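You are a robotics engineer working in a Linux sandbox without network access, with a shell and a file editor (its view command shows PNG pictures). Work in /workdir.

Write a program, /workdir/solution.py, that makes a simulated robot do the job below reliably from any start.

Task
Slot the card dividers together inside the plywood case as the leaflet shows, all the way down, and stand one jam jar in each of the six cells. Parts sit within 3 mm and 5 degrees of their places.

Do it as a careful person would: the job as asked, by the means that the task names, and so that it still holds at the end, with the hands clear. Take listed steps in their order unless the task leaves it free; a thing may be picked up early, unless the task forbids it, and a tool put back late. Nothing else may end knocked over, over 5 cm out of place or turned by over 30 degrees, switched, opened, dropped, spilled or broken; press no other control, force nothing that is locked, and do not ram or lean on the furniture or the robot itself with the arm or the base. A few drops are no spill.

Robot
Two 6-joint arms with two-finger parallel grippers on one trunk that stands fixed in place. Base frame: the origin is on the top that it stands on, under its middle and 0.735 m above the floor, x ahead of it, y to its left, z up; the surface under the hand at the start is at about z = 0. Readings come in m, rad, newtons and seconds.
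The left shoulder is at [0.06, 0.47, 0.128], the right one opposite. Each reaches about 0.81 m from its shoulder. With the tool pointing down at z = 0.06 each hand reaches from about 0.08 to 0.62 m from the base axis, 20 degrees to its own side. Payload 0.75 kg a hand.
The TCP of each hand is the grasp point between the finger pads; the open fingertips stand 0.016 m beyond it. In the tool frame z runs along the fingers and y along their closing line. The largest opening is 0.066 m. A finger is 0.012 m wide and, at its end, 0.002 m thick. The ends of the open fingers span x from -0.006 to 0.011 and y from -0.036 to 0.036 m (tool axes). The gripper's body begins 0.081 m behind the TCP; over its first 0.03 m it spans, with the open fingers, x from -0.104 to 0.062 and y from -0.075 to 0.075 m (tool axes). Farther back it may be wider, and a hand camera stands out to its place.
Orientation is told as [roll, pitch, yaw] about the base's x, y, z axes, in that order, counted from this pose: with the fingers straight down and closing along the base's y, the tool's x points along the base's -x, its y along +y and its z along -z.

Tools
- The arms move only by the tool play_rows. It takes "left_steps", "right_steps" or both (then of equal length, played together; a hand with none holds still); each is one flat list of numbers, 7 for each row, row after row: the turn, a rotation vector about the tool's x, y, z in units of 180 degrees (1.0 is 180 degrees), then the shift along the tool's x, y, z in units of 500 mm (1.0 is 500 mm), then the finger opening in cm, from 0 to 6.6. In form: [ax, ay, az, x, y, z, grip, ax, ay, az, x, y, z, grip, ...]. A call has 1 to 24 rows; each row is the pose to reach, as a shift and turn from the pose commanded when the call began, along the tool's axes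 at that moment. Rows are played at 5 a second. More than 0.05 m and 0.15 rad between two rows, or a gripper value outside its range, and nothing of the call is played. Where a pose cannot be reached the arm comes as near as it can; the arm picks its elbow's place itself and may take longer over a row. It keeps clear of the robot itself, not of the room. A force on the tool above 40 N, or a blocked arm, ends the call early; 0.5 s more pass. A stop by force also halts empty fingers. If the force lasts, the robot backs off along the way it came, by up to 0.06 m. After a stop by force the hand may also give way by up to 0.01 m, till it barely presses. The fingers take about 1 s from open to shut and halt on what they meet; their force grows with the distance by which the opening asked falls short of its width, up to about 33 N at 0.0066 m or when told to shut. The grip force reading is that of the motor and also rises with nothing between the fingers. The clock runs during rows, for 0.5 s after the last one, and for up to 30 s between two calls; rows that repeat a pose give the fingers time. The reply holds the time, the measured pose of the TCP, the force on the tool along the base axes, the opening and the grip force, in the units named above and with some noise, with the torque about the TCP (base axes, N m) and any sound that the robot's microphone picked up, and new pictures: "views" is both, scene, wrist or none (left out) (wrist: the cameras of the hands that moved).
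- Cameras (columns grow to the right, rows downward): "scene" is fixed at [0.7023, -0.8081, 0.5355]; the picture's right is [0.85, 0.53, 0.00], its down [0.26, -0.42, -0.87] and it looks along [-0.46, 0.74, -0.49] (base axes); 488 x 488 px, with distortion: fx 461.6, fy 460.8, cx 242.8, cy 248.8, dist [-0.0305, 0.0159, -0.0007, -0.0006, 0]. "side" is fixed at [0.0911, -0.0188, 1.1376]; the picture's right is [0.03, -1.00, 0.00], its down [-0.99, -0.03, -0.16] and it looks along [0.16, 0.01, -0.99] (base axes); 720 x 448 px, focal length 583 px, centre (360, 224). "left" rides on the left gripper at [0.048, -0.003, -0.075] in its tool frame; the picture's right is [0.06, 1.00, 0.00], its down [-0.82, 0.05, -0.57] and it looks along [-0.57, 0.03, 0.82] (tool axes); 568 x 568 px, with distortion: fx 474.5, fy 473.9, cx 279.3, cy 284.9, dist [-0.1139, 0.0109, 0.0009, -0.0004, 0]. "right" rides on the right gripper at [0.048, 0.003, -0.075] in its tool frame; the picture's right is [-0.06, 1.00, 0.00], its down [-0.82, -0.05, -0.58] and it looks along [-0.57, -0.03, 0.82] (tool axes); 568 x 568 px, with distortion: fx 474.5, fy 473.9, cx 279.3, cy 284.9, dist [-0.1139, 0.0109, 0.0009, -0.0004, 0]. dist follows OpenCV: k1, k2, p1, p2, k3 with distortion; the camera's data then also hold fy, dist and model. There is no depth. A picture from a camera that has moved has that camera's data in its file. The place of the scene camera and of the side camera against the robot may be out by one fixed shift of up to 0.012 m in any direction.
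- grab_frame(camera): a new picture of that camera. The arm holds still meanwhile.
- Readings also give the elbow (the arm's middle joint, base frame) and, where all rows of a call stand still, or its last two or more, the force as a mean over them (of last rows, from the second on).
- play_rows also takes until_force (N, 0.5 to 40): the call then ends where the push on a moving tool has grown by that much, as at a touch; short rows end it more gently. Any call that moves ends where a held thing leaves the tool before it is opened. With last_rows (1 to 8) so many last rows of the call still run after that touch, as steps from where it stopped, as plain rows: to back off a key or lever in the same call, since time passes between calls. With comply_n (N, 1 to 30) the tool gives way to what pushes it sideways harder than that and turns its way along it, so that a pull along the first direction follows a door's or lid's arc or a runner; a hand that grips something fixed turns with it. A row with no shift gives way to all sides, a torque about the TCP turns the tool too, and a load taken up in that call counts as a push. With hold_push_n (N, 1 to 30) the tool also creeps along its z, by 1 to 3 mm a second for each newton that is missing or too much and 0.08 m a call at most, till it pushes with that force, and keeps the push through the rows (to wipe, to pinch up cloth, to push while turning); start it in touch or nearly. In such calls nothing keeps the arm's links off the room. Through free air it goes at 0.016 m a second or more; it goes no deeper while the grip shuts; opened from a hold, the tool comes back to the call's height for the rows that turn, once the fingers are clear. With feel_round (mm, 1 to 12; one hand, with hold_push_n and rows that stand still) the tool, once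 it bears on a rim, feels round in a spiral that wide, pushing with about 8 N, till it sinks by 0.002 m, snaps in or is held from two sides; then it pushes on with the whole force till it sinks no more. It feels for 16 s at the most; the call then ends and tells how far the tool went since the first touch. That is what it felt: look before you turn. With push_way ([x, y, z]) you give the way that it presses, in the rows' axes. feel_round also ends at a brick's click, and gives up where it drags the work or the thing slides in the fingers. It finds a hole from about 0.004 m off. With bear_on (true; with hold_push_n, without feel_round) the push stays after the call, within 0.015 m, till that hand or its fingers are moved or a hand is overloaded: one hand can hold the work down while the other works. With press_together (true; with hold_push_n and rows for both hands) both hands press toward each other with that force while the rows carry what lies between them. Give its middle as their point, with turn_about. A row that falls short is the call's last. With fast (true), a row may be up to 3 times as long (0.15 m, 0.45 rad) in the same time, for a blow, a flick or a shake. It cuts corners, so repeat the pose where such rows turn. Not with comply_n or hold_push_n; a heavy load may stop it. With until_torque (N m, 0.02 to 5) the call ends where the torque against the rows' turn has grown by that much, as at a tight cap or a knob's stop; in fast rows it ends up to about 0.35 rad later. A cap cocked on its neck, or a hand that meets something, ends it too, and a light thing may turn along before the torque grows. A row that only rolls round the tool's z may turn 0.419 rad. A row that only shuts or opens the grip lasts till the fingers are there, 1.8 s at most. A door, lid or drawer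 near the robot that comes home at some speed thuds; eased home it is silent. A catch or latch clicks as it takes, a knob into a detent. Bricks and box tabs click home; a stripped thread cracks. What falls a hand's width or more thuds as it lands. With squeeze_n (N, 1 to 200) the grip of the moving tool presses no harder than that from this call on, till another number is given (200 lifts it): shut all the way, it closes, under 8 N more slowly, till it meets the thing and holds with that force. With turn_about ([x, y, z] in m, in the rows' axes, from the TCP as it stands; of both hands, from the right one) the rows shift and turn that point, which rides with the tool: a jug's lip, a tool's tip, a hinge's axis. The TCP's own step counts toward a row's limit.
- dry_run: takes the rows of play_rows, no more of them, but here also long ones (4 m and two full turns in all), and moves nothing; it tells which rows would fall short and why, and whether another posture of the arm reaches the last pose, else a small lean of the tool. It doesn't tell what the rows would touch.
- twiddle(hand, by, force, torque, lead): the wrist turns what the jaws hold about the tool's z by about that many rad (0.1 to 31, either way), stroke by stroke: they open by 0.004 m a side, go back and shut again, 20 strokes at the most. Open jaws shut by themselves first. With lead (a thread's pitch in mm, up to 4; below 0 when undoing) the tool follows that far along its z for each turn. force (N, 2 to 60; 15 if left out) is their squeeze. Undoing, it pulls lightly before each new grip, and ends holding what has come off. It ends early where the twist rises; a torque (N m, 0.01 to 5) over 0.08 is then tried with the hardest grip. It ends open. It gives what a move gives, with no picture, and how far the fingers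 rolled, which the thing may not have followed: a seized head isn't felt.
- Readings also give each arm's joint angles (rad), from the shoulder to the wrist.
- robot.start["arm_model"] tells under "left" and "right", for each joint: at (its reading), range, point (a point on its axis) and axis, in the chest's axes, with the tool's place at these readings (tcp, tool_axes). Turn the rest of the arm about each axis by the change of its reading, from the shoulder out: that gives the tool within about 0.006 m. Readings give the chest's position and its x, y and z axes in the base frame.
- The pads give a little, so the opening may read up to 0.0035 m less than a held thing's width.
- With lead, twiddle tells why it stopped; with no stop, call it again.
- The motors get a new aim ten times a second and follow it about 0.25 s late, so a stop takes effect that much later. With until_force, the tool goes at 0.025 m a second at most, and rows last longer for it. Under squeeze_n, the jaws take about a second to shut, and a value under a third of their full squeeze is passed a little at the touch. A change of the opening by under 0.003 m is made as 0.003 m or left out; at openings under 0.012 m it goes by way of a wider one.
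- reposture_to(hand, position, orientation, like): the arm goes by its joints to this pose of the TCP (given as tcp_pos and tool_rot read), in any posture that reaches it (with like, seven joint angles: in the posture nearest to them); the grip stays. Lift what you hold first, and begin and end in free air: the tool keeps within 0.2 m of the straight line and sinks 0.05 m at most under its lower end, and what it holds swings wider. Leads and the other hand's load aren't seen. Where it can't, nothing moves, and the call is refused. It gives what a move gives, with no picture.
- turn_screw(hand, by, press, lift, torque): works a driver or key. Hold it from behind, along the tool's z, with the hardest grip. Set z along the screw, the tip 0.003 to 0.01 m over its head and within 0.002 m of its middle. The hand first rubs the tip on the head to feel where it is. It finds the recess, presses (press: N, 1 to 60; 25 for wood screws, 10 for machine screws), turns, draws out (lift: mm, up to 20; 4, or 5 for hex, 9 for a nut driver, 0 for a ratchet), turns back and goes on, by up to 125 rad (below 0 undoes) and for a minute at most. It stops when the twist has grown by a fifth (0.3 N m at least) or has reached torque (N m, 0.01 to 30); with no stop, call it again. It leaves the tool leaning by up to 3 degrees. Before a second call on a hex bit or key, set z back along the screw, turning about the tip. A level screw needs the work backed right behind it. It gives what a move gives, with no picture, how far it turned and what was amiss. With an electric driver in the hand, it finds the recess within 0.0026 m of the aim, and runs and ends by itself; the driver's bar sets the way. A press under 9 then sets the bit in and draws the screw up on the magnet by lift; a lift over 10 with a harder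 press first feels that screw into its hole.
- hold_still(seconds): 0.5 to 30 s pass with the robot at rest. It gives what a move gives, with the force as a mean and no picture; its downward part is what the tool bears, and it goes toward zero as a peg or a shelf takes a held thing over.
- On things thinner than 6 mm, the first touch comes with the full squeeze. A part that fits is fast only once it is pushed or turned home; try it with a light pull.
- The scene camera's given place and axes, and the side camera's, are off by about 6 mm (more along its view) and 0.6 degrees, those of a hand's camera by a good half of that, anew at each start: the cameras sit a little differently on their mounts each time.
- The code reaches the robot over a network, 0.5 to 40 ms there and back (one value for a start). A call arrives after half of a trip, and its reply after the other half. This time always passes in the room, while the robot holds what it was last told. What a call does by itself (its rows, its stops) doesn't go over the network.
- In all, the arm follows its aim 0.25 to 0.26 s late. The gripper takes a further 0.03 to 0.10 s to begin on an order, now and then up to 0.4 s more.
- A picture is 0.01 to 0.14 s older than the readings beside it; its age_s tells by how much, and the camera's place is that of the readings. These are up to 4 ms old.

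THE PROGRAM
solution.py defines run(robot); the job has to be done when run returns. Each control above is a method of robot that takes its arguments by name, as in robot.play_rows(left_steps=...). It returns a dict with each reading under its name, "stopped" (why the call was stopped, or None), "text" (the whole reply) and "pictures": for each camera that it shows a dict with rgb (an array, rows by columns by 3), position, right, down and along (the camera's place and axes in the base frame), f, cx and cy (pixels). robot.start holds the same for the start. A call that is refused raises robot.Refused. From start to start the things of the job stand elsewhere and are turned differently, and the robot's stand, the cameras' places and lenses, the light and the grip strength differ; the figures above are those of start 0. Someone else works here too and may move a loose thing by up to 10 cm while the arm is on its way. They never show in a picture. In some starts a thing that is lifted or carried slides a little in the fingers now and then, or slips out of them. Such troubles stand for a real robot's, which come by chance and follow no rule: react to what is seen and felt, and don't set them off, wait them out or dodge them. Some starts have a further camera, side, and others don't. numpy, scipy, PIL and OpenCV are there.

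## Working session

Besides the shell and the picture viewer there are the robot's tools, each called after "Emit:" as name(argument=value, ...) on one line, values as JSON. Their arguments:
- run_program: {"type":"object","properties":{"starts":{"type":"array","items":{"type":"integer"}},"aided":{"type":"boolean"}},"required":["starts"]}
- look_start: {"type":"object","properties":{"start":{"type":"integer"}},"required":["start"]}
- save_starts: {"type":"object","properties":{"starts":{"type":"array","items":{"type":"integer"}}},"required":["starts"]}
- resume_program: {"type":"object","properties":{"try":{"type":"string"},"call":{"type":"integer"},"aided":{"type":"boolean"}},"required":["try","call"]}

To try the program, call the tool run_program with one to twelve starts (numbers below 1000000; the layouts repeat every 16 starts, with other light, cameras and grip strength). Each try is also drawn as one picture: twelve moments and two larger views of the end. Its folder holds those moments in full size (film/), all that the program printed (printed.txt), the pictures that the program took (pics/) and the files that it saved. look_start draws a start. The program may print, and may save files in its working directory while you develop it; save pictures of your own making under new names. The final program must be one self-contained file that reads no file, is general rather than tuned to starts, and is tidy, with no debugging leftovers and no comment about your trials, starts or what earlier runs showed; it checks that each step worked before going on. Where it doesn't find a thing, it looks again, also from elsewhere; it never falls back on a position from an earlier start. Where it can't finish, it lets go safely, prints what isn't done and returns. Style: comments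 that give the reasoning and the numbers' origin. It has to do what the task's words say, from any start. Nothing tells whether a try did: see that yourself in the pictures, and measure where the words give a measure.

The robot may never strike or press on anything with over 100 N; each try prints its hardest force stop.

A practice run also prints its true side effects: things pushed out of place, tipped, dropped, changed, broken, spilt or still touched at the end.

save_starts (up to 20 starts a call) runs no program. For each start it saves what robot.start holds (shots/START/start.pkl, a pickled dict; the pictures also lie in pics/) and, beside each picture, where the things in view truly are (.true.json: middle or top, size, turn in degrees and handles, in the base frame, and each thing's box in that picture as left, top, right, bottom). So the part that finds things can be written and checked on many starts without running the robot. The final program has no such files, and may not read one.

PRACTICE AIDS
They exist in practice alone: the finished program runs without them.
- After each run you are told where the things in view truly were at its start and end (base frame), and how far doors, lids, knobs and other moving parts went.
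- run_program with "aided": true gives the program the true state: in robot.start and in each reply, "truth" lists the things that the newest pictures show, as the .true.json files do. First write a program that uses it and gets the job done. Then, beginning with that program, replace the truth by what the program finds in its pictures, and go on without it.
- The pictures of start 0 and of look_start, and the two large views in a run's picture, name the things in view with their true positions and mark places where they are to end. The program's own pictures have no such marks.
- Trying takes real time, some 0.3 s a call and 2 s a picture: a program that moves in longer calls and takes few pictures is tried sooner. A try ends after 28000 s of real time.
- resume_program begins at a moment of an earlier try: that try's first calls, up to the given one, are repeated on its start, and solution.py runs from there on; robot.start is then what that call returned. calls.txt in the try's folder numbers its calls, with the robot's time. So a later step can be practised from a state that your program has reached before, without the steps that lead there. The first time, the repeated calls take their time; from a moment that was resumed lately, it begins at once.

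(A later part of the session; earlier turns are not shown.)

```bash
cd /workdir; cat src/p4_arm.py src/p5_room.py
```

```text
# ---------------------------------------------------------------- the arms

# From robot.start["arm_model"]. The joints here: waist, shoulder, elbow, forearm roll, wrist, roll.
ELBOW, ULNA, HAND = np.array([0.06, 0.0, 0.3]), 0.3, 0.1997
JOINT_LOW = np.array([-2.4, -1.81, 0.2, -1.6, 0.3, -3.05])    # elbow and wrist stay on one branch
JOINT_HIGH = np.array([2.4, 1.22, 3.1, 1.6, 2.199, 3.05])
STRETCH = 0.598    # of the 0.606 from shoulder to wrist; nearer to straight, the elbow races

# Friction holds a joint short of its command. LAG is command minus reading at rest, the mean
# of both ways of moving (the shoulder sags); BAND is half the difference between these.
LAG = np.array([0.0, -0.007, -0.002, 0.0, -0.001, 0.0])
BAND = np.array([0.0032, 0.012, 0.0055, 0.0035, 0.0035, 0.003])
NEAR = np.array([0.0011, 0.0025, 0.0018, 0.0025, 0.0025, 0.003])    # each about 0.5 mm at the fingers
BEHIND = 0.0045    # in free air the height is kept to 2 mm; each mm more presses with 1 to 2 N


def eased(count):
    """Fractions of a way, with a soft start and end so that the arm doesn't ring."""
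    steps = np.r_[0.3, 0.7, np.ones(count - 1), 0.6, 0.25] if count > 1 else np.ones(1)
    return np.cumsum(steps) / steps.sum()


class Arm:
    """One arm. Poses are true ones: the readings with the estimated joint offsets added."""

    # State: six joint offsets (the fingers lie 2 to 6 degrees off), the camera's seat (a few mm,
    # more along its view, and 0.3 degrees), and a rest that changes with posture and load.
    DOUBT = np.r_[0.025, 0.012, 0.012, 0.05, 0.04, 0.04, 0.003, 0.003, 0.007, 0.005, 0.005, 0.005]
    REST = doubt(0.0007, 0.003)

    def __init__(self, robot, belief, side):
        self.robot, self.belief, self.side = robot, belief, side
        start = robot.start
        self.shoulder = np.array(start["arm_model"][side]["point"][1]) + start["chest position"]
        self.state, self.other, self.read, self.load = np.zeros(18), None, None, None
        belief.reset(self, block_diag(np.diag(self.DOUBT), self.REST))
        self.take(start)
        picture = start["pictures"][side]
        axes = Rotation.from_matrix(np.c_[picture["right"], picture["down"], picture["along"]]).as_matrix()
        self.seat = inv(self.read) @ pose(axes, picture["position"])
        self.grip = min(self.width, OPEN)
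        self.lose_track()

    # -- kinematics

    def frames(self, q):
        """The frames after each joint, and the tool's."""
        T, frames = pose(p=self.shoulder), []
        for axis, angle, link in zip((Z, Y, Y, Z, Y, Z), q, (0 * Z, 0 * Z, ELBOW, 0 * Z, ULNA * Z, 0 * Z)):
            T = T @ pose(turn(angle * axis), link)
            frames.append(T)
        return frames + [T @ pose(p=HAND * Z)]

    def solve(self, T):
        """Joints for a pose of the tool, and by how much the wrist is out of reach (if above 0)."""
        wrist = T[:3, 3] - HAND * T[:3, 2] - self.shoulder
        out, waist = np.hypot(*wrist[:2]), np.arctan2(wrist[1], wrist[0])
        excess = norm(wrist) - STRETCH
        if excess > 0:
            out = np.sqrt(max(STRETCH ** 2 - wrist[2] ** 2, 0))
        a, b, d = norm(ELBOW), ULNA, np.clip(np.hypot(out, wrist[2]), 0.1, STRETCH)
        upper = np.arctan2(out, wrist[2]) - np.arccos((a * a + d * d - b * b) / (2 * a * d))
        fore = upper + np.pi - np.arccos((a * a + b * b - d * d) / (2 * a * b))
        shoulder = upper - np.arctan2(ELBOW[0], ELBOW[2])
        M = turn(-fore * Y) @ turn(-waist * Z) @ T[:3, :3]
        return np.array([waist, shoulder, fore - shoulder, np.arctan2(M[1, 2], M[0, 2]),
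                         np.arccos(np.clip(M[2, 2], -1, 1)), np.arctan2(M[2, 1], -M[2, 0])]), excess

    def joints_for(self, T):
        """The readings at which the tool is truly at T, or as near to it as they get."""
        q = self.solve(T @ inv(step(self.state[12:])))[0] - self.state[:6]
        return np.clip(q, JOINT_LOW + 0.03, JOINT_HIGH - 0.03)

    def spare(self, T):
        """How far inside the reach a pose lies; below 0 it is out, or a joint is at its end."""
        q, excess = self.solve(T)
        q = q - self.state[:6]
        ends = min((q - JOINT_LOW).min(), (JOINT_HIGH - q).min()) - 0.04
        axis = np.hypot(*(T[:3, 3] - HAND * T[:3, 2] - self.shoulder)[:2]) - 0.1    # the waist's axis
        return min(-excess, 0.2 * ends, axis)

    def parts(self, q=None, opening=None):
        """Its shapes with their poses, from the fingers to the shoulder."""
        frames = self.frames((self.joints if q is None else q) + self.state[:6])
        return hand(frames[-1], self.width if opening is None else opening) + [(FOREARM, frames[3]),
                                                                               (UPPER_ARM, frames[1])]

    # -- its part in the belief

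    def pose(self, q=None):
        return self.frames((self.joints if q is None else q) + self.state[:6])[-1] @ step(self.state[12:])

    def camera(self, q=None):
        return self.pose(q) @ self.seat @ step(self.state[6:12])

    def effects(self, q=None, camera=False):
        frames = self.frames((self.joints if q is None else q) + self.state[:6])
        axes = [T[:3, k] for T, k in zip(frames, (2, 1, 1, 2, 1, 2))]
        joints = np.array([np.r_[np.cross(T[:3, 3], axis), axis] for T, axis in zip(frames, axes)]).T
        return self.belief.effects(self, np.c_[joints, camera * adjoint(self.camera(q)), adjoint(frames[-1])])

    def nudge(self, change):
        self.state += change

    def take(self, reply):
        """Takes in a reply's readings."""
        R = Rotation.from_euler("xyz", reply[self.side + "_tool_rot"]).as_matrix() @ FINGERS_DOWN
        read = pose(R, reply[self.side + "_tcp_pos"])
        if self.read is not None:    # the rest is forgotten over 0.15 m or 0.7 rad
            moved = unstep(inv(self.read) @ read)
            kept = np.exp(-norm(moved[:3]) / 0.15 - norm(moved[3:]) / 0.7)
            block = self.belief.blocks[self]
            self.belief.fade(slice(block.stop - 6, block.stop), kept, self.REST * np.sqrt(1 - kept ** 2))
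            self.state[12:] *= kept
        # The pose is told more finely than the joints, so they are refined to fit it.
        q = np.array(reply[self.side + "_joint angles"])[[0, 1, 3, 4, 5, 6]]
        q = q * ((-1, 1, 1, -1, 1, -1) if self.side == "left" else 1)
        fine, excess = self.solve(read)
        self.joints = fine if excess < 0 and np.abs(fine - q).max() < 0.02 else q
        self.read, self.width = read, reply[self.side + "_grip_width"]
        self.squeeze = reply[self.side + "_grasp_force"]

    # -- moving

    def lose_track(self):
        """Rows count from the commanded pose, which no reading tells: guess it for now."""
        self.command, self.lag, self.adrift = self.joints + LAG, LAG.copy(), True

    def regain_track(self):
        """In free air, reposture_to sets the commanded pose outright."""
        self.command = np.clip(self.joints + LAG, JOINT_LOW + 0.03, JOINT_HIGH - 0.03)
        T = self.frames(self.command)[-1]
        angles = Rotation.from_matrix(T[:3, :3] @ FINGERS_DOWN).as_euler("xyz")
        self.take(self.robot.reposture_to(hand=self.side, position=T[:3, 3].tolist(), orientation=angles.tolist()))
        self.lag, self.adrift = LAG.copy(), False

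    def play(self, commands):
        """Plays joint commands as rows."""
        rows, last = [], self.command
        for q in commands:    # a row may be 0.05 m and 0.15 rad long
            gap = unstep(inv(self.frames(last)[-1]) @ self.frames(q)[-1])
            rows += list(np.linspace(last, q, int(max(norm(gap[:3]) / 0.044, norm(gap[3:]) / 0.135)) + 2)[1:])
            last = q
        while rows:
            back = inv(self.frames(self.command)[-1])
            # A rotation vector is ambiguous at half a turn, so a call turns by less.
            batch = list(itertools.takewhile(lambda q: np.abs(q - self.command).sum() < 3, rows[:24]))
            rows, flat = rows[len(batch):], []
            for q in batch:
                move = unstep(back @ self.frames(q)[-1])
                flat += [*(move[3:] / np.pi), *(move[:3] / 0.5), min(100 * self.grip, 6.6)]
            reply = self.robot.play_rows(**{self.side + "_steps": [float(v) for v in flat]})
            self.take(reply)
            self.other.take(reply)
            self.command = batch[-1]
            if reply["stopped"] or norm(self.frames(self.command)[-1][:3, 3] - self.read[:3, 3]) > 0.05:
                self.lose_track()
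                raise Trouble(f"the {self.side} arm stopped: {reply['stopped'] or 'short of its aim'}")

    def follow(self, path, free=True):
        """Follows a list of readings. Each joint is led by its friction's band in the way that it moves.
        In free air the lag is learnt as it goes; in touch with something that would only add force."""
        before, commands = self.joints.copy(), []
        lead, way = before.copy(), np.zeros(6)
        for q in path:
            moves = np.abs(q - lead) > NEAR
            way, lead = np.where(moves, np.sign(q - lead), way), np.where(moves, q, lead)
            commands.append(np.clip(np.where(way == 0, before, q) + self.lag + way * BAND,
                                    JOINT_LOW + 0.01, JOINT_HIGH - 0.01))
        self.play(commands + commands[-1:])
        # A joint that moved rests at its band's edge; one that stuck lies somewhere inside.
        lag = self.command - self.joints
        moved = (way != 0) & (np.abs(self.joints - before) > 0.001)
        inside = np.clip(self.lag, lag - BAND, lag + BAND) + 0.0015 * way
        if free:
            self.lag = np.where(moved, self.lag + 0.6 * (lag - way * BAND - self.lag), inside)
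            self.lag = np.clip(self.lag, LAG - 0.03, LAG + 0.03)

    def line(self, goal, stride=0.01, free=True):
        """Straight to a pose near by."""
        start = self.pose()
        shift, angle = goal[:3, 3] - start[:3, 3], unstep(inv(start) @ goal)[3:]
        count = int(max(norm(shift) / stride, norm(angle) / 0.06)) + 1
        self.follow([self.joints_for(pose(start[:3, :3] @ turn(s * angle), start[:3, 3] + s * shift))
                     for s in eased(count)], free)

    def sink(self, at, bottom, stride, free=True):
        """Goes down to the tool's pose at(bottom) stride by stride, so that the friction never turns
        round, and stops where the tool stays behind. Returns the height that it got to."""
        def reached():
            return (self.pose() - at(0))[2, 3]

        top = reached()
        for height in np.linspace(top, bottom, max(int(np.ceil((top - bottom) / stride)), 1) + 1)[1:]:
            self.line(at(height), 0.005, free)
            if reached() - height > BEHIND:
                break
        return reached()

    def holds(self, part):
        """The pads give, so the opening reads up to 3.5 mm less than the part's width."""
        return 0.045 < self.width < 0.056 if part.round else 0.0005 < self.width < 0.005

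    def set_grip(self, width):
        self.grip = width
        self.play([self.command] * 3)


# ---------------------------------------------------------------- keeping clear

SAFE = 0.03    # clearance in free moves: the arm trails its rows and cuts their corners


def gap(moving, fixed, most=SAFE):
    """The least distance between two lists of (shape, pose), if less than most."""
    points = np.concatenate([carry(T, shape.skin) for shape, T in moving])
    low, high = points.min(0), points.max(0)
    for shape, T in fixed:
        middle = carry(T, (shape.low + shape.high) / 2)
        if norm(middle - np.clip(middle, low, high)) < norm(shape.high - shape.low) / 2 + max(most, 0):
            most = min(most, shape.gap(carry(inv(T), points), max(most, 0)))
    return most


class Room:
    """The arms and the things, and the ways between them."""

    def __init__(self, robot):
        self.robot, self.belief, self.things = robot, Belief(), []
        self.left, self.right = self.arms = [Arm(robot, self.belief, side) for side in ("left", "right")]
        self.left.other, self.right.other = self.right, self.left
        self.fixtures = [(MAST, np.eye(4))] + [(PEDESTAL, upright(*arm.shoulder[:2])) for arm in self.arms]
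        # Free moves stay above the jars' height everywhere, for a thing may have been moved unseen.
        self.keep_out = [(Shape().drum(2.0, -0.1, JAR_H).finish(), np.eye(4))]
        self.rng = np.random.default_rng(0)

    def standing(self, but=None):
        """Shapes and poses of all that is in no hand, but for one thing and what rides on it."""
        return self.fixtures + [(t.shape, t.pose()) for t in self.things if t.known() and t.holder not in self.arms
                                and (but is None or but not in (t, t.holder))]

    def body(self, arm, q=None, opening=None):
        """The arm with what it holds."""
        held = [(arm.load.shape, arm.pose(q) @ arm.load.local)] if arm.load else []
        return held + arm.parts(q, opening)

    def obstacles(self, arm):
        return self.standing() + self.keep_out + self.body(arm.other)

    def clearance(self, arm, q, obstacles):
        return gap(self.body(arm, q)[:-1], obstacles)    # the upper arm stays over its pedestal

    def route(self, arm, goal):
        """Readings on a clear way to a pose: straight in the joints, else higher up or roundabout."""
        obstacles, ends = self.obstacles(arm), (arm.joints, arm.joints_for(goal))
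        tips = [arm.pose(q)[:3, 3] for q in ends]
        gaps = [self.clearance(arm, q, obstacles) for q in ends]

        def clear(q):    # the ends may be tight, but the way has to open out from them
            tip = arm.pose(q)[:3, 3]
            need = min([SAFE] + [g + 0.25 * norm(tip - t) for g, t in zip(gaps, tips)])
            return self.clearance(arm, q, obstacles) > need - 0.004

        for attempt in range(40):
            lift = (0, 0.03, 0.07, 0.13)[attempt % 4]
            vias = [arm.joints_for(raised(arm.pose(q), lift)) for q in ends] if lift else list(ends)
            if attempt > 3:    # drawn in toward the shoulder on the way
                inward = self.rng.uniform(0, 1) * np.array([0, -0.8, 0.6, 0, 0, 0]) + self.rng.normal(0, 0.15, 6)
                vias.insert(1, np.clip((vias[0] + vias[1]) / 2 + inward, JOINT_LOW + 0.05, JOINT_HIGH - 0.05))
            knots = np.array([ends[0], *vias, ends[1]])
            # A row turns the waist, shoulder and elbow by 0.07 at most, and the wrist by 0.12.
            marks = np.r_[0, np.cumsum(np.abs(np.diff(knots, axis=0) / np.repeat((0.07, 0.12), 3)).max(1) + 1e-6)]
            at = eased(int(marks[-1]) + 2) * marks[-1]
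            path = np.array([np.interp(at, marks, column) for column in knots.T]).T
            if all(clear(path[i]) for i in self.rng.permutation(len(path))):
                return path
        return None

    def can_go(self, arm, goal):
        """Whether a pose is in free air, were the other arm to make way as far as it may."""
        others = self.obstacles(arm) if arm.other.load else self.standing() + self.keep_out
        return self.clearance(arm, arm.joints_for(goal), others) >= SAFE

    def go(self, arm, goal):
        """Moves through free air. The other arm makes way if it has to and holds nothing."""
        if arm.adrift:
            arm.regain_track()
        crowded = gap(self.body(arm, arm.joints_for(goal)), self.body(arm.other)) < 0.02
        path = None if crowded and not arm.other.load else self.route(arm, goal)
        if path is None and not arm.other.load:
            self.park(arm.other)
            path = self.route(arm, goal)
        if path is None:
            raise Trouble(f"the {arm.side} arm finds no clear way")
        arm.follow(path)

    def park(self, arm):
        """High up in front of its own shoulder, out of the other arm's way."""
        if arm.adrift:
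            arm.regain_track()
        path = self.route(arm, pose(tool_axes(0, 0.1), arm.shoulder + (0.27, 0, 0.15)))
        if path is None:
            raise Trouble(f"the {arm.side} arm finds no way to stand aside")
        arm.follow(path)
```

```bash
cd /workdir; cat src/p6_eyes.py src/p7_plan.py
```

```text
# ---------------------------------------------------------------- looking

SIGHT = np.array([-0.47, 0.0, 0.883])    # in the tool's axes: the middle of what the open fingers leave free
GOOD, FAIR = 0.68, 0.55                  # share of marks on an edge: chance gives about 0.35
SURPRISING = 25                          # chi-square with six freedoms exceeds this once in 3000 times


class Fit:
    """A thing's pose in a camera's axes, as one picture shows it."""

    def __init__(self, seen, marks):
        self.seen, self.marks = seen, marks
        self.quality = marks.agreeing(seen).sum() / (len(marks) + 3)


class Eyes:
    """Takes pictures and keeps the things' poses up to date."""

    def __init__(self, room):
        self.room, self.robot, self.belief, self.blank = room, room.robot, room.belief, {}
        for arm in room.arms:
            self.view(arm, self.robot.start["pictures"][arm.side])

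    def shoot(self, *arms):
        # A picture is up to 0.14 s older than the readings, so the arms first come to rest.
        reply = self.robot.hold_still(seconds=0.6)
        for arm in self.room.arms:
            arm.take(reply)
        return [self.view(arm, self.robot.grab_frame(camera=arm.side)["pictures"][arm.side]) for arm in arms]

    def view(self, arm, picture):
        view, back = View(picture, arm), inv(arm.camera())
        # The fingers are 0.09 m from the camera, so its seat's doubt moves them by many pixels.
        seat = np.sqrt(np.diag(self.belief.covariance)[self.belief.blocks[arm]][6:8].max())
        view.blank_out([(shape, back @ T) for shape, T in arm.parts()[:2]], 6 + seat * view.f[0] / 0.09)
        if arm.width > 0.06 or arm not in self.blank:    # kept to judge viewpoints by
            self.blank[arm] = copy.copy(view)
        view.blank_out([(shape, back @ T) for shape, T in arm.other.parts()], 6)
        return view

    def family(self, thing):
        return [(thing.shape, np.eye(4))] + [(t.shape, t.local) for t in self.room.things if t.holder is thing]

    def parts(self, thing):
        """A rack is told by its dividers as much as by itself."""
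        return self.family(thing)[:None if "rack" in thing.name else 1]

    def fit(self, view, thing, at=None, root=None):
        """Fits the thing to the picture, from where it is believed to be or else from a pose and its doubt."""
        camera, parts, family = view.arm.camera(), self.parts(thing), self.family(thing)
        others = [(t.shape, t.pose()) for t in self.room.things
                  if t.known() and t is not thing and t.holder is not thing]
        if at is None:
            at, spread = thing.pose(), self.belief.spread(self.belief.relative(view.arm, thing)[1])
        else:
            root = adjoint(inv(camera) @ at) @ root
            spread = root @ root.T + self.belief.spread(adjoint(inv(camera)) @ view.arm.effects(camera=True))

        def marks_at(seen):
            # On the table a thing stays upright: there it is the camera that is taken to be off.
            eye = at @ inv(seen) if thing.holder is None else camera
            return Marks(view, parts, seen, eye, others + [(shape, eye @ seen @ T) for shape, T in family])

        found = align(marks_at, inv(camera) @ at, spread)
        return Fit(*found) if found and len(found[1]) >= thing.marks_needed else None

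    def track(self, view, thing):
        """True if the thing is where it should be, False if it isn't, None if it is out of sight."""
        fit = self.fit(view, thing)
        if fit is None:
            return None
        if fit.quality < FAIR or self.belief.surprise(view.arm, thing, fit) > SURPRISING:
            return False
        self.belief.fuse(view.arm, thing, fit.marks)
        return True

    def hunt(self, view, thing, holder, spots, root):
        """Tries the thing at several spots, and takes it up at the one that fits best if that fits well."""
        fits = [(self.fit(view, thing, spot, root), spot) for spot in spots]
        fit, spot = max((f for f in fits if f[0]), key=lambda f: f[0].quality, default=(None, None))
        if fit is None or fit.quality < GOOD:
            return False
        if not thing.known() or thing.holder is not holder or self.belief.surprise(view.arm, thing, fit) > SURPRISING:
            thing.put(holder, spot if holder is None else inv(holder.pose()) @ spot, 3 * root)
        self.belief.fuse(view.arm, thing, fit.marks)
        return True

    def search(self, view, thing, middle, radius):
        """Looks for the thing upright on the table. One that was known has turned a little at most."""
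        camera, spots, others = view.arm.camera(), [], self.room.standing(but=thing)
        yaws = heading(thing.pose()) + np.arange(-0.7, 0.71, 0.07) if thing.known() else np.arange(0, np.pi, 0.07)
        for x, y, yaw in candidates(view, camera, self.parts(thing), middle, radius, [0.0] if thing.round else yaws):
            spot = upright(x, y, yaw)
            # One corner alone would fit a box turned by a quarter as well.
            shown = view.shows(view.pixels(carry(inv(camera) @ spot, thing.shape.skin))).mean()
            if shown > 0.7 and gap([(thing.shape, spot)], others) > -0.006:
                spots.append(spot)
        return self.hunt(view, thing, None, spots, on_table(0.008, 0.001 if thing.round else 0.06))

    def gaze(self, arm, aim, distance, yaw, lean, roll=0.0):
        R = tool_axes(yaw, lean, roll)
        return pose(R, aim - R @ (distance * SIGHT + arm.seat[:3, 3]))

    def worth(self, arm, q, things, focus):
        """How much a picture of the things from these readings would tell, in nats: about everything,
        or about the lengths that focus picks out of the state."""
        view, camera = self.blank[arm], arm.camera(q)
        scene, effects, blocks, hidden = self.room.standing() + self.room.body(arm.other), [], [], 0
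        for thing in things:
            seen, moves = self.belief.relative(arm, thing, q)
            marks = Marks(view, self.parts(thing), seen, camera, scene)
            slopes = view.slopes(carry(seen, marks.points), marks.normals) / marks.noise(seen)[:, None]
            hidden += len(marks) < 2 * thing.marks_needed
            effects.append(moves)
            blocks.append(slopes.T @ slopes / 10)
        effects, information = np.concatenate(effects), block_diag(*blocks)
        if focus is None:
            nats = np.linalg.slogdet(np.eye(len(effects)) + self.belief.spread(effects) @ information)[1] / 2
        else:
            before = np.trace(self.belief.spread(focus))
            told = focus @ self.belief.gain(effects, information) @ information @ effects @ self.belief.covariance
            nats = 2 * np.log(before / (before - np.trace(told @ focus.T)))
        return nats - 10 * hidden

    def take_stand(self, arm, things, focus=None, clear_of=(), anew=False):
        """Moves the arm to the most telling of some random viewpoints; a radian's way costs 0.4 nats."""
        room, rng = self.room, self.room.rng
        obstacles = room.obstacles(arm) + list(clear_of)
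        aim = carry(things[0].pose(), things[0].shape.high * (0, 0, 0.5))
        stay = not anew and room.clearance(arm, arm.joints, obstacles) >= SAFE - 0.005
        stands, arm.grip = [arm.joints] if stay else [], OPEN
        for _ in range(4000):
            T = self.gaze(arm, aim + rng.normal(0, 0.012, 3), rng.uniform(0.2, 0.42), rng.uniform(-np.pi, np.pi),
                          rng.uniform(-0.4, 0.65), rng.uniform(-0.35, 0.35))
            if T[2, 3] > 0.16 and arm.spare(T) > 0.01:
                q = arm.joints_for(T)
                if (not anew or np.abs(q - arm.joints).max() > 0.35) and room.clearance(arm, q, obstacles) >= SAFE:
                    stands.append(q)
            if len(stands) == 20:
                break
        stands.sort(key=lambda q: 0.4 * np.abs(q - arm.joints).max() - self.worth(arm, q, things, focus))
        for q in stands[:4]:
            if q is arm.joints:
                return arm.set_grip(OPEN) if arm.width < 0.06 else None
            if arm.other.load is None or room.route(arm, arm.pose(q)) is not None:
                return room.go(arm, arm.pose(q))
        raise Trouble(f"the {arm.side} hand finds no view of the {things[0].name}")


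# ---------------------------------------------------------------- choosing how to hold a part

CARRY = RIM + 0.02    # a carried part's underside; nothing of the job stands higher than the rim
APPROACH = 0.07       # the hand comes straight down from this far above its grip


class Part(Thing):
    """A divider or a jar. Above its seat, entry is the height at which it meets its lead-ins, and
    drop the greatest at which they guide it well enough to let go."""

    def __init__(self, belief, name, shape, entry, drop):
        super().__init__(belief, name, shape, 15)
        self.entry, self.drop = entry, drop
        # For taking and for letting go. Below 12 mm the gripper would go by way of a wider opening.
        self.openings = (OPEN, 2 * LID_R + 0.008) if self.round else (0.024, 0.0125)
        self.yaws = np.arange(0, 6.28, np.pi / 18 if self.round else np.pi)

    def solid_at(self, x):
        """Whether a divider's top edge is whole for a finger's width round x."""
        return all(self.shape.gap(np.array([[x + dx, 0, CARD_H - 0.002]]), 1) < 0 for dx in (-0.007, 0, 0.007))

    def grips(self):
        """(cost, the tool's pose in the part's axes), cheapest first. Leaning the hand in the plane
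        between the fingers adds up to 0.13 m of reach; a deep grip near the middle holds best."""
        if self.round:    # by the lid, so that the fingertips stay above the dividers
            spots = [(0, (0, 0, JAR_H - 0.006), 0.01)]
        else:
            spots = [(12 * abs(x) + 15 * (0.022 - deep), (x, 0, CARD_H), deep)
                     for x in np.arange(-6, 7) * PITCH / 4 if self.solid_at(x) for deep in (0.014, 0.022)]
        ways = [(cost + abs(lean) + 3 * lean ** 2, pose(tool_axes(0, lean), at) @ pose(p=(deep - TIP) * Z))
                for cost, at, deep in spots for lean in np.arange(-5, 6) * 0.14]
        return sorted(ways, key=lambda way: way[0])


def cheapest(ways):
    return min(ways, key=lambda way: way[0])


class Planner:
    def __init__(self, room):
        self.room = room

    def hand_room(self, arm, part, spot, grip, opening):
        """Clearance of the hand while it holds the part at a spot; its body should have 8 mm more
        than the fingers. It widens upward, so this holds for the way straight up from there too."""
        parts, others = arm.parts(arm.joints_for(spot @ grip), opening), self.room.standing(but=part)
        return min(gap(parts[:2], others, 0.012), gap(parts[2:4], others + [(part.shape, spot)], 0.02) - 0.008)

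    def access(self, arm, part, spot, grip, putting):
        """The cheapest (cost, turn of the spot, height of letting go) for a grip; the cost is inf if none."""
        best = (np.inf, None, None)
        for yaw in part.yaws:
            turned = spot @ upright(0, 0, yaw)
            low = turned @ grip
            spare = min(arm.spare(low), arm.spare(raised(low, CARRY - spot[2, 3])))
            cost = 25 * max(0.025 - spare, 0) + 0.08 * abs(arm.solve(low)[0][5])
            for rise in np.arange(0, putting * part.drop + 1e-4, 0.003):
                if spare < 0.002 or cost + 25 * rise > best[0]:
                    break
                free = self.hand_room(arm, part, raised(turned, rise), grip, part.openings[putting])
                if free > 0.002:
                    best = cheapest([best, (cost + 25 * rise + 120 * max(0.006 - free, 0), upright(0, 0, yaw), rise)])
        return best

    def direct(self, part, source, seat, arms, bound=np.inf):
        """The cheapest (cost, arm, grip) under a bound for one hand to take the part and put it in."""
        best = (bound, None, None)
        for (cost, grip), arm in itertools.product(part.grips(), arms):
            if cost < best[0]:
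                cost += self.access(arm, part, seat, grip, True)[0]
            if cost < best[0]:
                take, turned, _ = self.access(arm, part, source, grip, False)
                if cost + take < best[0]:
                    best = (cost + take, arm, turned @ grip)
        return best

    def options(self, arm, part, spot, putting):
        """All (cost, grip) with which the arm can take the part at a spot, or put it there."""
        ways = [(cost, grip, self.access(arm, part, spot, grip, putting)) for cost, grip in part.grips()]
        return sorted(((cost + more, turned @ grip) for cost, grip, (more, turned, _) in ways if more < np.inf),
                      key=lambda way: way[0])

    def partners(self, card, grip, options):
        """Those of the options that leave room beside a grip, also as either hand comes or goes."""
        giver = hand(grip, card.openings[1])
        for (cost, other), yaw in itertools.product(options, card.yaws):
            other = upright(0, 0, yaw) @ other
            if norm((grip - other)[:3] @ (0, 0, -0.09, 1)) > 0.14 and all(    # the bodies are about that long
                    gap(hand(raised(other, dz), OPEN if dz > 0 else card.openings[0]), giver, 0.015) > 0.012
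                    for dz in np.array([0, 0.5, -0.5, 1, -1]) * APPROACH):
                yield cost, other

    def first_leg(self, part, seat):
        """The cheapest (cost, arm, grip) to take a part with that the other hand is to put in."""
        best = (np.inf, None, None)
        for arm in self.room.arms:
            takes = self.options(arm, part, part.pose(), False)
            puts = self.options(arm.other, part, seat, True) if takes else []
            for cost, grip in takes[:80] if puts else []:
                if cost + 2 * puts[0][0] < best[0]:    # the second grip has the finer work to do
                    more = puts[0][0] if part.round else next(self.partners(part, grip, puts), (np.inf,))[0]
                    best = cheapest([best, (cost + 2 * more, arm, grip)])
        return best

    def choose(self, parts, seat):
        """(part, arm, grip) to fill a seat with. Passing a part on counts as much as an awkward grip."""
        best = (3.5, None, None, None)
        for part in parts:
            best = cheapest([best, self.direct(part, part.pose(), seat, self.room.arms, best[0]) + (part,)])
        if best[1] is None:
            for part in sorted(parts, key=lambda part: abs(part.pose()[1, 3])):
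                best = self.first_leg(part, seat) + (part,)
                if best[1] is None:
                    best = self.direct(part, part.pose(), seat, self.room.arms) + (part,)
                if best[1] is not None:
                    break
            else:
                raise Trouble(f"no hand can bring a {parts[0].name} to its place")
        return best[3], best[1], best[2]

    def meeting(self, giver, seat):
        """A pose in the air for the divider that a hand holds, and the other hand's grip on it."""
        room, card, taker = self.room, giver.load, giver.other
        grip, fixed = inv(card.local), room.standing() + room.keep_out
        for _, other in itertools.islice(self.partners(card, grip, self.options(taker, card, seat, True)), 12):
            ways = []
            for x, y, yaw, z in room.rng.uniform((0.15, -0.15, -np.pi, 0.13), (0.42, 0.15, np.pi, 0.18), (400, 4)):
                spot = upright(x, y, yaw, z)
                spare = min(arm.spare(raised(spot, dz) @ g) for arm, g in ((giver, grip), (taker, other))
                            for dz in (0, APPROACH))
                if spare > 0.01:
                    ways.append((z - min(spare, 0.04) + 0.1 * norm((spot - seat)[:2, 3]), spot))
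            for _, spot in sorted(ways, key=lambda way: way[0]):
                held = room.body(giver, giver.joints_for(spot @ grip))
                comes = [taker.parts(taker.joints_for(raised(spot, dz) @ other), 0.024)[:-1] for dz in (0, APPROACH)]
                if gap(held[:-1], fixed) >= SAFE and all(gap(c, fixed) >= SAFE and gap(c, held[1:]) > 0.01
                                                         for c in comes):
                    return spot, other
        raise Trouble(f"the hands find no way to pass the {card.name} on")

    def stopover(self, giver, seat):
        """A free spot on the table where a hand can leave its jar and the other can fetch it."""
        room, jar, ways = self.room, giver.load, []
        others = room.standing() + room.keep_out[1:]
        for x, y in room.rng.uniform((0.0, -0.3), (0.45, 0.3), (1500, 2)):
            spot = upright(x, y)
            if len(ways) < 12 and gap([(jar.shape, spot)], others, 0.025) >= 0.025:
                put, turned, _ = self.access(giver, jar, spot, inv(jar.local), True)
                if put < np.inf:
                    cost = put + self.direct(jar, spot, seat, [giver.other])[0]
                    ways += [(cost, spot @ turned)] if cost < np.inf else []
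        if not ways:
            raise Trouble("there is no spot to pass a jar on")
        return cheapest(ways)[1]
```

```bash
cd /workdir; cat src/p8_job.py; cat dev/dbg.py dev/e3.py dev/build.py
```

```text
# ---------------------------------------------------------------- the job

def held_doubt(grip, slide):
    """The pads set a part's place across the fingers; in the plane between them it may slide and turn."""
    return doubt((slide, 0.0004, slide), (0.01, 12 * slide, 0.006), grip)


class Job:
    def __init__(self, robot):
        room = self.room = Room(robot)
        self.eyes, self.planner, belief = Eyes(room), Planner(room), room.belief
        self.belief = belief
        self.case = Thing(belief, "case", case_shape(), 50)
        self.racks = [Thing(belief, "narrow rack", rack_shape(0.055, 3), 40),
                      Thing(belief, "wide rack", rack_shape(0.05, 4), 40)]
        # The guides' lead-ins end 70 mm above a long divider's seat; two crossing slots take hold
        # of each other between 33 and 27 mm above it; a jar is stood on the floor.
        long, cross, jar = card_shape(0.114, 4, BROWN, True), card_shape(0.082, 3, WHITE, False), jar_shape()
        self.longs = [Part(belief, "long divider", long, GUIDE_TOP - PLY, 0.036) for _ in range(3)]
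        self.crosses = [Part(belief, "cross divider", cross, 0.034, 0.024) for _ in range(4)]
        self.jars = [Part(belief, "jar", jar, CARD_H, 0.0) for _ in range(6)]
        room.things += [self.case] + self.racks + self.longs + self.crosses + self.jars
        for rack, cards in zip(self.racks, (self.longs, self.crosses)):
            for i, card in enumerate(cards):
                groove = upright(0, (i - (len(cards) - 1) / 2) * RACK_PITCH, z=RACK_FLOOR)
                card.put(rack, groove, doubt((0.001, 0.0004, 0.0002), (0.01, 0.002, 0.003)))
        self.seats = {}    # of the parts that are in, in the case's axes

    # -- finding things

    def overviews(self, first):
        """Pictures from high up over all of the table in reach, then again from other sides."""
        spots = [(0.33, 0.03), (0.33, -0.03), (0.3, 0.25), (0.33, 0.45), (0.38, -0.3), (0.16, -0.18), (0.13, 0.15),
                 (0.5, -0.15), (0.48, 0.12), (0.4, -0.48), (0.42, 0.6), (0.02, -0.2), (0.02, 0.2)]
        turns = (0, 0.9, -0.9)
        for aside, (x, y) in [*itertools.product(turns, first), *itertools.product(turns, spots)]:
            arm = self.room.left if y > 0 else self.room.right
            arm = arm.other if arm.load else arm
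            yaw = np.arctan2(y - arm.shoulder[1], x - arm.shoulder[0]) + aside
            for distance, lean in itertools.product((0.45, 0.38), np.arange(-0.2, 0.6, 0.1)):
                goal = self.eyes.gaze(arm, np.array([x, y, 0.07]), distance, yaw, lean)
                if arm.spare(goal) > 0.01 and self.room.can_go(arm, goal):
                    arm.grip = OPEN
                    self.room.go(arm, goal)
                    yield self.eyes.shoot(arm)[0], (x, y)
                    break

    def find(self, things, first=()):
        """Looks round till all the things are found, beginning with some spots."""
        missing = list(things)
        for view, middle in self.overviews(first):
            for name in dict.fromkeys(thing.name for thing in missing):    # things of one name are alike
                for thing in [thing for thing in missing if thing.name == name]:
                    if not self.eyes.search(view, thing, middle, 0.24):
                        break
                    missing.remove(thing)
            if not missing:
                return
        raise Trouble(f"a {missing[0].name} is nowhere to be seen")

    def spot(self, view, thing):
        """Tracks a thing that stands on the table, or looks for it round where it was."""
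        seen = self.eyes.track(view, thing)
        return self.eyes.search(view, thing, thing.pose()[:2, 3], 0.12) if seen is False else seen

    def calibrate(self, arm):
        """Pictures of the case from all round tell the joints' offsets and the camera's seat."""
        good = 0
        for attempt in range(18):
            if attempt % 6 == 5 and good < attempt - 3:
                self.find([self.case], [self.case.pose()[:2, 3]])
            self.eyes.take_stand(arm, [self.case], anew=True)
            good += bool(self.spot(self.eyes.shoot(arm)[0], self.case))
            if good == 7:
                return
        raise Trouble(f"the {arm.side} hand's camera can't make out the case")

    def survey(self):
        self.find([self.case])
        # The leaflet leans back from just behind the case, at 57 degrees; that space is left alone.
        corners = carry(self.case.pose(), self.case.shape.skin)
        wedge = [(x, y, z) for x, z in ((0, 0), (0.17, 0.28), (0.4, 0.28), (0.4, 0)) for y in (-0.35, 0.35)]
        self.room.keep_out.append((Shape().hull(np.array(wedge), spacing=1).finish(),
                                   upright(corners[:, 0].max() + 0.02, corners[:, 1].mean())))
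        for arm in self.room.arms:
            self.calibrate(arm)
        self.find(self.racks + self.jars)

    # -- taking

    def take(self, arm, part, grip):
        """Looks twice on the way down, grips, and lifts."""
        def at(height):
            return raised(part.pose(), height) @ grip

        base = part.holder if isinstance(part.holder, Thing) else part
        planned, arm.grip = part.pose(), OPEN
        self.room.go(arm, at(APPROACH))
        self.belief.loosen(base, on_table(0.002, 0.001 if base.round else 0.01))
        for height in (0.04, 0.025):
            if not self.spot(self.eyes.shoot(arm)[0], base):
                self.find([base], [base.pose()[:2, 3]])
                raise Trouble(f"the {base.name} wasn't seen where it had been")
            if np.abs(part.offsets(planned)).max() > 0.012:
                raise Trouble(f"the {base.name} stands elsewhere")
            arm.grip = OPEN if height > 0.03 else part.openings[0]
            arm.line(at(height))
        self.close_on(arm, part, grip)
        start = arm.pose()
        arm.line(raised(start, 0.025), 0.006, False)
        arm.line(raised(start, CARRY - part.pose()[2, 3] + (arm.pose() - start)[2, 3]), 0.015)

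    def close_on(self, arm, part, grip):
        if arm.sink(lambda height: raised(part.pose(), height) @ grip, 0, 0.007) > BEHIND:
            raise Trouble(f"the fingers met something above the {part.name}")
        arm.set_grip(0.0)
        if not arm.holds(part):
            arm.set_grip(part.openings[0])
            raise Trouble(f"the fingers missed the {part.name}")
        slid = unstep(inv(arm.pose()) @ part.pose() @ grip) * (1, 0, 1, 0, 1, 0)
        part.put(arm, step(slid) @ inv(grip), held_doubt(grip, 0.002))
        arm.load = part

    def see_load(self, arm, base, clear_of):
        """The free hand looks till the held part's place against the base is known to 0.6 mm."""
        part, eyes, seen = arm.load, self.eyes, set()
        grip = inv(part.local)
        self.belief.loosen(part, held_doubt(grip, 0.002))
        self.belief.loosen(self.case, on_table(0.002, 0.01))
        for attempt in range(6):
            focus = part.sway(base)[[0, 1, 3, 4]]
            eyes.take_stand(arm.other, [part, self.case][:1 + (base is self.case)], focus, clear_of, attempt > 0)
            for view in eyes.shoot(*([arm.other] if attempt or part.round else [arm.other, arm])):
                if view.arm is arm:
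                    eyes.track(view, part), eyes.track(view, self.case)
                    continue
                if base is not self.case or self.spot(view, self.case):
                    seen.add(self.case)
                slides = [arm.pose() @ step((dx, 0, dz, 0, tilt, 0)) @ part.local for dx, dz, tilt in
                          itertools.product((0, -0.01, 0.01), (0, 0.008), (0, -0.12, 0.12))]
                if eyes.track(view, part) or eyes.hunt(view, part, arm, slides, held_doubt(grip, 0.004)):
                    seen.add(part)
            spread = np.sqrt(np.diag(self.belief.spread(part.sway(base)[[0, 1, 3, 4]])).max())
            if len(seen) == 2 and (spread < 0.0006 or attempt > 1 or base is not self.case):
                return
        if self.case not in seen:
            self.find([self.case], [self.case.pose()[:2, 3]])
        raise Trouble(f"the held {part.name} and the case weren't both made out")

    # -- passing a part to the other hand

    def hand_over(self, giver, seat):
        card, taker = giver.load, giver.other
        spot, grip = self.planner.meeting(giver, seat)
        self.room.go(giver, spot @ inv(card.local))
        self.see_load(giver, taker, ())
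        if np.abs(card.offsets(spot)).max() > 0.005:
            giver.line(spot @ inv(card.local))
        self.room.go(taker, raised(card.pose(), APPROACH) @ grip)
        self.eyes.track(self.eyes.shoot(taker)[0], card)
        taker.line(raised(card.pose(), 0.04) @ grip)
        taker.grip = card.openings[0]
        self.close_on(taker, card, grip)
        giver.load = None
        giver.set_grip(card.openings[1])
        giver.line(raised(giver.pose(), APPROACH))
        self.room.park(giver)

    def set_down(self, arm, spot):
        jar = arm.load

        def at(height):
            return raised(spot, height) @ inv(jar.local)

        self.room.go(arm, at(CARRY))
        self.see_load(arm, arm, arm.parts(arm.joints_for(at(0))))
        arm.sink(at, 0.012, 0.03)
        if abs(arm.sink(at, -0.007, 0.004, False)) > 0.005:
            raise Trouble("the jar met something above the table")
        self.let_go(arm, None, spot, on_table(0.003, 0.001))

    # -- putting in

    def let_go(self, arm, holder, local, root):
        part = arm.load
        arm.line(arm.pose(), free=False)    # takes the pressure off first
        arm.load = None
        part.put(holder, local, root)
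        arm.set_grip(part.openings[1])
        arm.line(raised(arm.pose(), 0.025), 0.008)
        arm.line(raised(arm.pose(), CARRY + TIP + 0.02 - arm.pose()[2, 3]), 0.015)

    def insert(self, arm, seat, rise):
        """Lowers the held part till it is rise above its seat, and lets go."""
        part, case, hover = arm.load, self.case, CARRY - PLY

        def at(height):
            return raised(case.pose() @ seat, height) @ inv(part.local)

        self.room.go(arm, at(hover))
        planned = at(0)
        self.see_load(arm, case, arm.parts(arm.joints_for(at(rise))))
        if np.abs(at(0) - planned)[:3, 3].max() > 0.012:
            raise Trouble(f"the case or the held {part.name} has moved")
        arm.line(at(hover - 0.004))
        arm.sink(at, RIM - PLY + 0.004, 0.004)
        height = arm.sink(at, part.entry + 0.014, 0.008) if part.entry < 0.07 else 0
        if height < part.entry + 0.014 + BEHIND:
            height = arm.sink(at, part.entry + 0.002, 0.004)
        for attempt in range(4):
            if height > part.entry - 0.012:
                height = arm.sink(at, max(part.entry - 0.016, rise), 0.004, False)
            if height < part.entry - 0.011:
                height = arm.sink(at, rise + 0.008, 0.008, False) if height > rise + 0.012 else height
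                height = arm.sink(at, rise or -0.005, 0.004, False)
            if height < rise + 0.004:
                return self.let_go(arm, case, seat, doubt((0.001, 0.001, 0.004), (0.02, 0.02, 0.005)))
            height = self.wiggle(arm, at, height, 0.002 + 0.001 * attempt)
        raise Trouble(f"the {part.name} stuck {height * 1000:.0f} mm above its seat")

    def wiggle(self, arm, at, height, width):
        """Rubbing round in a small circle under a light push takes the friction off the lead-ins."""
        angles = np.arange(13) * np.pi / 3
        ring = [pose(p=width * np.array([np.cos(a), np.sin(a), 0])) @ at(height - 0.005) for a in angles]
        arm.follow([arm.joints_for(T) for T in ring + [at(height - 0.005)]], False)
        return (arm.pose() - at(0))[2, 3]

    def inspect(self, arm, part, seat):
        """Where the part's ends lie against its seat, or None if it isn't seen there."""
        eyes, case, root = self.eyes, self.case, doubt((0.001, 0.001, 0.004), (0.02, 0.02, 0.005))
        self.belief.loosen(case, on_table(0.002, 0.01))
        for attempt in range(4):
            eyes.take_stand(arm, [part, case], part.sway(case), anew=attempt > 0)
            view = eyes.shoot(arm)[0]
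            if self.spot(view, case):
                ways = [(0, 0)] if part.round else [(0, 0), (0.008, 0), (0.016, 0), (0.024, 0), (0.032, 0)]
                spots = [case.pose() @ seat @ step((0, 0, dz, 0, tilt, 0)) for dz, tilt in ways]
                if eyes.hunt(view, part, case, spots, root):
                    return part.offsets(case.pose() @ seat)
        return None

    def recover(self):
        """Lifts the hands straight out of whatever they are in, and sees what they still hold."""
        for arm in self.room.arms:
            part = arm.load
            if part and not arm.holds(part):
                arm.load = None
                part.put(None, None, np.zeros((6, 6)))
                arm.set_grip(part.openings[1])
            low = min(carry(T, shape.skin)[:, 2].min() for shape, T in self.room.body(arm)[:-2])
            if low < CARRY - 0.004:
                arm.line(raised(arm.pose(), CARRY - low), 0.008, False)

    def fill(self, seat, parts):
        """Gets one of the parts into the seat, step by step from wherever things are."""
        for _ in range(12):
            try:
                arm = next((arm for arm in self.room.arms if arm.load), None)
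                spot = self.case.pose() @ seat
                if arm is None:
                    part, arm, grip = self.planner.choose([p for p in parts if p not in self.seats and p.known()], spot)
                    self.take(arm, part, grip)
                part = arm.load
                cost, turned, rise = self.planner.access(arm, part, spot, inv(part.local), True)
                if cost < np.inf:
                    self.insert(arm, seat @ turned, rise)
                    self.seats[part] = seat @ turned
                    return self.inspect(arm, part, seat @ turned)
                if part.round:
                    self.set_down(arm, self.planner.stopover(arm, spot))
                else:
                    self.hand_over(arm, spot)
            except Trouble as trouble:
                print(f"Trying again: {trouble}.")
                self.recover()
        raise Trouble(f"a {parts[0].name} would not go in")

    def work(self):
        self.survey()
        stages = ((self.longs, [upright(0, y * PITCH, 0, PLY) for y in (0, -1, 1)]),
                  (self.crosses, [upright(x * PITCH, 0, np.pi / 2, PLY) for x in (-0.5, 0.5, -1.5, 1.5)]),
                  (self.jars, [upright(x * PITCH, y * PITCH, 0, PLY) for x in (-1, 0, 1) for y in (-0.5, 0.5)]))
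        for parts, seats in stages:
            if parts is self.jars:    # the far cells first, while no jar is in the leaning hand's way
                middle = np.mean([jar.pose()[:3, 3] for jar in parts], 0)
                near = min(self.room.arms, key=lambda arm: norm(arm.shoulder - middle)).shoulder
                seats.sort(key=lambda seat: -norm((self.case.pose() @ seat)[:3, 3] - near))
            for seat in seats:
                self.fill(seat, parts)
        for arm in self.room.arms:
            self.room.park(arm)

# ======== development hooks
import pickle, time, traceback, os, builtins
np.set_printoptions(linewidth=200, suppress=True, precision=1)
DBG = dict(n=0, job=None, truth=None, calls=[], save=True, t0=time.time(), ncall=0, last={}, seat=None, log=open('log.txt', 'w'))
def log(*a): builtins.print(*a, file=DBG['log'], flush=True)
def print(*a): log(*a); builtins.print(*a)
def mm(v): return '[' + ' '.join('%.1f' % x for x in np.ravel(v) * 1000) + ']'
def snapshot(job):
    r = job.room; who = lambda h: None if h is None else h.side if isinstance(h, Arm) else r.things.index(h)
    return dict(cov=r.belief.covariance.astype(np.float64), blocks=[(who(o), b.start, b.stop) for o, b in r.belief.blocks.items()],
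                arms={a.side: dict(state=a.state.copy(), joints=a.joints.copy(), read=a.read.copy(), width=a.width, seat=a.seat, load=who(a.load), grip=a.grip) for a in r.arms},
                things=[(who(t.holder), None if t.local is None else t.local.copy()) for t in r.things], seats={who(t): s for t, s in job.seats.items()})
class Spy:
    def __init__(s, robot): s.r = robot; s.start = robot.start; s.Refused = robot.Refused
    def __getattr__(s, name):
        def call(**kw):
            d = getattr(s.r, name)(**kw); DBG['ncall'] += 1
            if d.get('truth') and d.get('pictures'): DBG['truth'] = d['truth']
            if 'time_s' in d: DBG['time'] = d['time_s']
            if 'left_force' in d: DBG['last'] = d
            odd = [l for l in d.get('text', '').split('\n') if name != 'grab_frame' and not l.startswith(('time_s', 'left_', 'right_', 'chest', 'left joints', 'right joints'))]
            if odd: log('  ![%d %s]' % (DBG['ncall'], name), ' | '.join(odd)[:300])
            DBG['calls'].append((name, kw, {k: v for k, v in d.items() if k not in ('pictures', 'truth', 'text')}))
            return d
        return call
def hook(cls, name):
    def deco(f):
        old = getattr(cls, name); setattr(cls, name, lambda self, *a, **k: f(lambda *b, **c: old(self, *b, **c), self, *a, **k))
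    return deco
def idx(t): return '%s#%d' % (t.name.split()[0], DBG['job'].room.things.index(t))
@hook(Eyes, 'view')
def _(old, self, arm, picture):
    v = old(arm, picture)
    if DBG['job'] is not None:
        DBG['n'] += 1; v.n = DBG['n']
        if DBG['save']:
            pic = {k: x for k, x in picture.items() if k != 'rgb'}
            pickle.dump(dict(side=arm.side, pic=pic, png=cv2.imencode('.png', picture['rgb'])[1], snap=snapshot(DBG['job']), truth=DBG['truth'], call=DBG['ncall']), open('v%03d.pkl' % v.n, 'wb'))
    return v
@hook(Eyes, 'fit')
def _(old, self, view, thing, *a):
    f = old(view, thing, *a); DBG.setdefault('fits', []).append(f)
    if f and thing.known(): f.note = 's %.0f %s' % (self.belief.surprise(view.arm, thing, f), mm(unstep(inv(self.belief.relative(view.arm, thing)[0]) @ f.seen)))
    return f
def best():
    f = max((f for f in DBG['fits'] if f), key=lambda f: f.quality, default=None)
    return '-' if f is None else 'n %d q %.2f %s' % (len(f.marks), f.quality, getattr(f, 'note', ''))
@hook(Eyes, 'track')
def _(old, self, view, thing):
    DBG['fits'] = []; ok = old(view, thing); log('  v%d %s track %s: %s' % (view.n, view.arm.side[0], idx(thing), ok), best()); return ok
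@hook(Eyes, 'hunt')
def _(old, self, view, thing, *a):
    DBG['fits'] = []; ok = old(view, thing, *a)
    if DBG['fits']: log('  v%d %s hunt %s: %s' % (view.n, view.arm.side[0], idx(thing), ok), best(), '(%d)' % len(DBG['fits']), mm(thing.pose()[:3, 3]) if ok else '')
    return ok
@hook(Arm, 'line')
def _(old, self, goal, *a, **k):
    old(goal, *a, **k)
    if DBG['seat'] is not None and self.load:
        o = self.load.offsets(DBG['job'].case.pose() @ DBG['seat']); d = DBG['last']
        log('    c%d' % DBG['ncall'], mm(o[0]), mm(o[1]), 'behind %.1f' % ((self.pose() - goal)[2, 3] * 1000), 'F', d[self.side + '_force'])
def stamp(): return '@%d t%.0f r%.0f' % (DBG['ncall'], DBG.get('time', 0), time.time() - DBG['t0'])
def g2s(g): return '%+.0f/%+.2f/%.0f' % ((g[:3, 3] + TIP * g[:3, 2])[0] * 1000, -np.arcsin(np.clip(g[2, 0], -1, 1)), (g[:3, 3] + TIP * g[:3, 2])[2] * 1000)
@hook(Job, 'close_on')
def _(old, self, arm, part, grip):
    log('CLOSE', arm.side, idx(part), g2s(grip), stamp()); old(arm, part, grip); log('  took', mm(unstep(part.local @ grip)), arm.width, arm.squeeze)
@hook(Job, 'insert')
def _(old, self, arm, seat, rise):
    log('INSERT', arm.side, idx(arm.load), mm(seat[:2, 3]), 'rise', mm(rise), stamp()); DBG['seat'] = seat
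    try: return old(arm, seat, rise)
    finally: DBG['seat'] = None
@hook(Job, 'wiggle')
def _(old, self, arm, at, height, *a):
    h = old(arm, at, height, *a); DBG['wig'] = DBG.get('wig', 0) + 1; log('  WIGGLE', mm(height), '->', mm(h)); return h
@hook(Job, 'see_load')
def _(old, self, arm, base, *a):
    old(arm, base, *a); log('  sigma', mm(np.sqrt(np.diag(self.belief.spread(arm.load.sway(base))))))
@hook(Job, 'inspect')
def _(old, self, arm, part, seat):
    o = old(arm, part, seat); print(idx(part), mm(seat[:2, 3]), 'w%d' % DBG.pop('wig', 0), None if o is None else mm(o), stamp()); return o
def start_job(robot):
    job = DBG['job'] = Job(Spy(robot)); pickle.dump({k: v for k, v in robot.start.items() if k != 'truth'}, open('start.pkl', 'wb')); return job
def end_job():
    job = DBG['job']; pickle.dump(DBG['calls'], open('calls.pkl', 'wb')); pickle.dump(snapshot(job), open('end.pkl', 'wb'))
    for a in job.room.arms: log(a.side, np.degrees(a.state[:6]), a.state[6:9] * 1000, np.degrees(a.state[9:12]))
    print('END', stamp(), 'pictures', DBG['n'], 'cpu %.0f' % time.process_time())
def run(robot):
    job = start_job(robot)
    try:
        job.work()
    except Exception:
        log(traceback.format_exc()); print(traceback.format_exc()[-200:])
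    end_job()
import sys,glob
parts=sorted(glob.glob('/workdir/src/p*.py'))
s=''.join(open(p).read() for p in parts)
open('/workdir/dev/lib.py','w').write(s)
extra=''.join(open(p).read() for p in sys.argv[1:])
open('/workdir/solution.py','w').write((s+extra).rstrip()+'\n')
```

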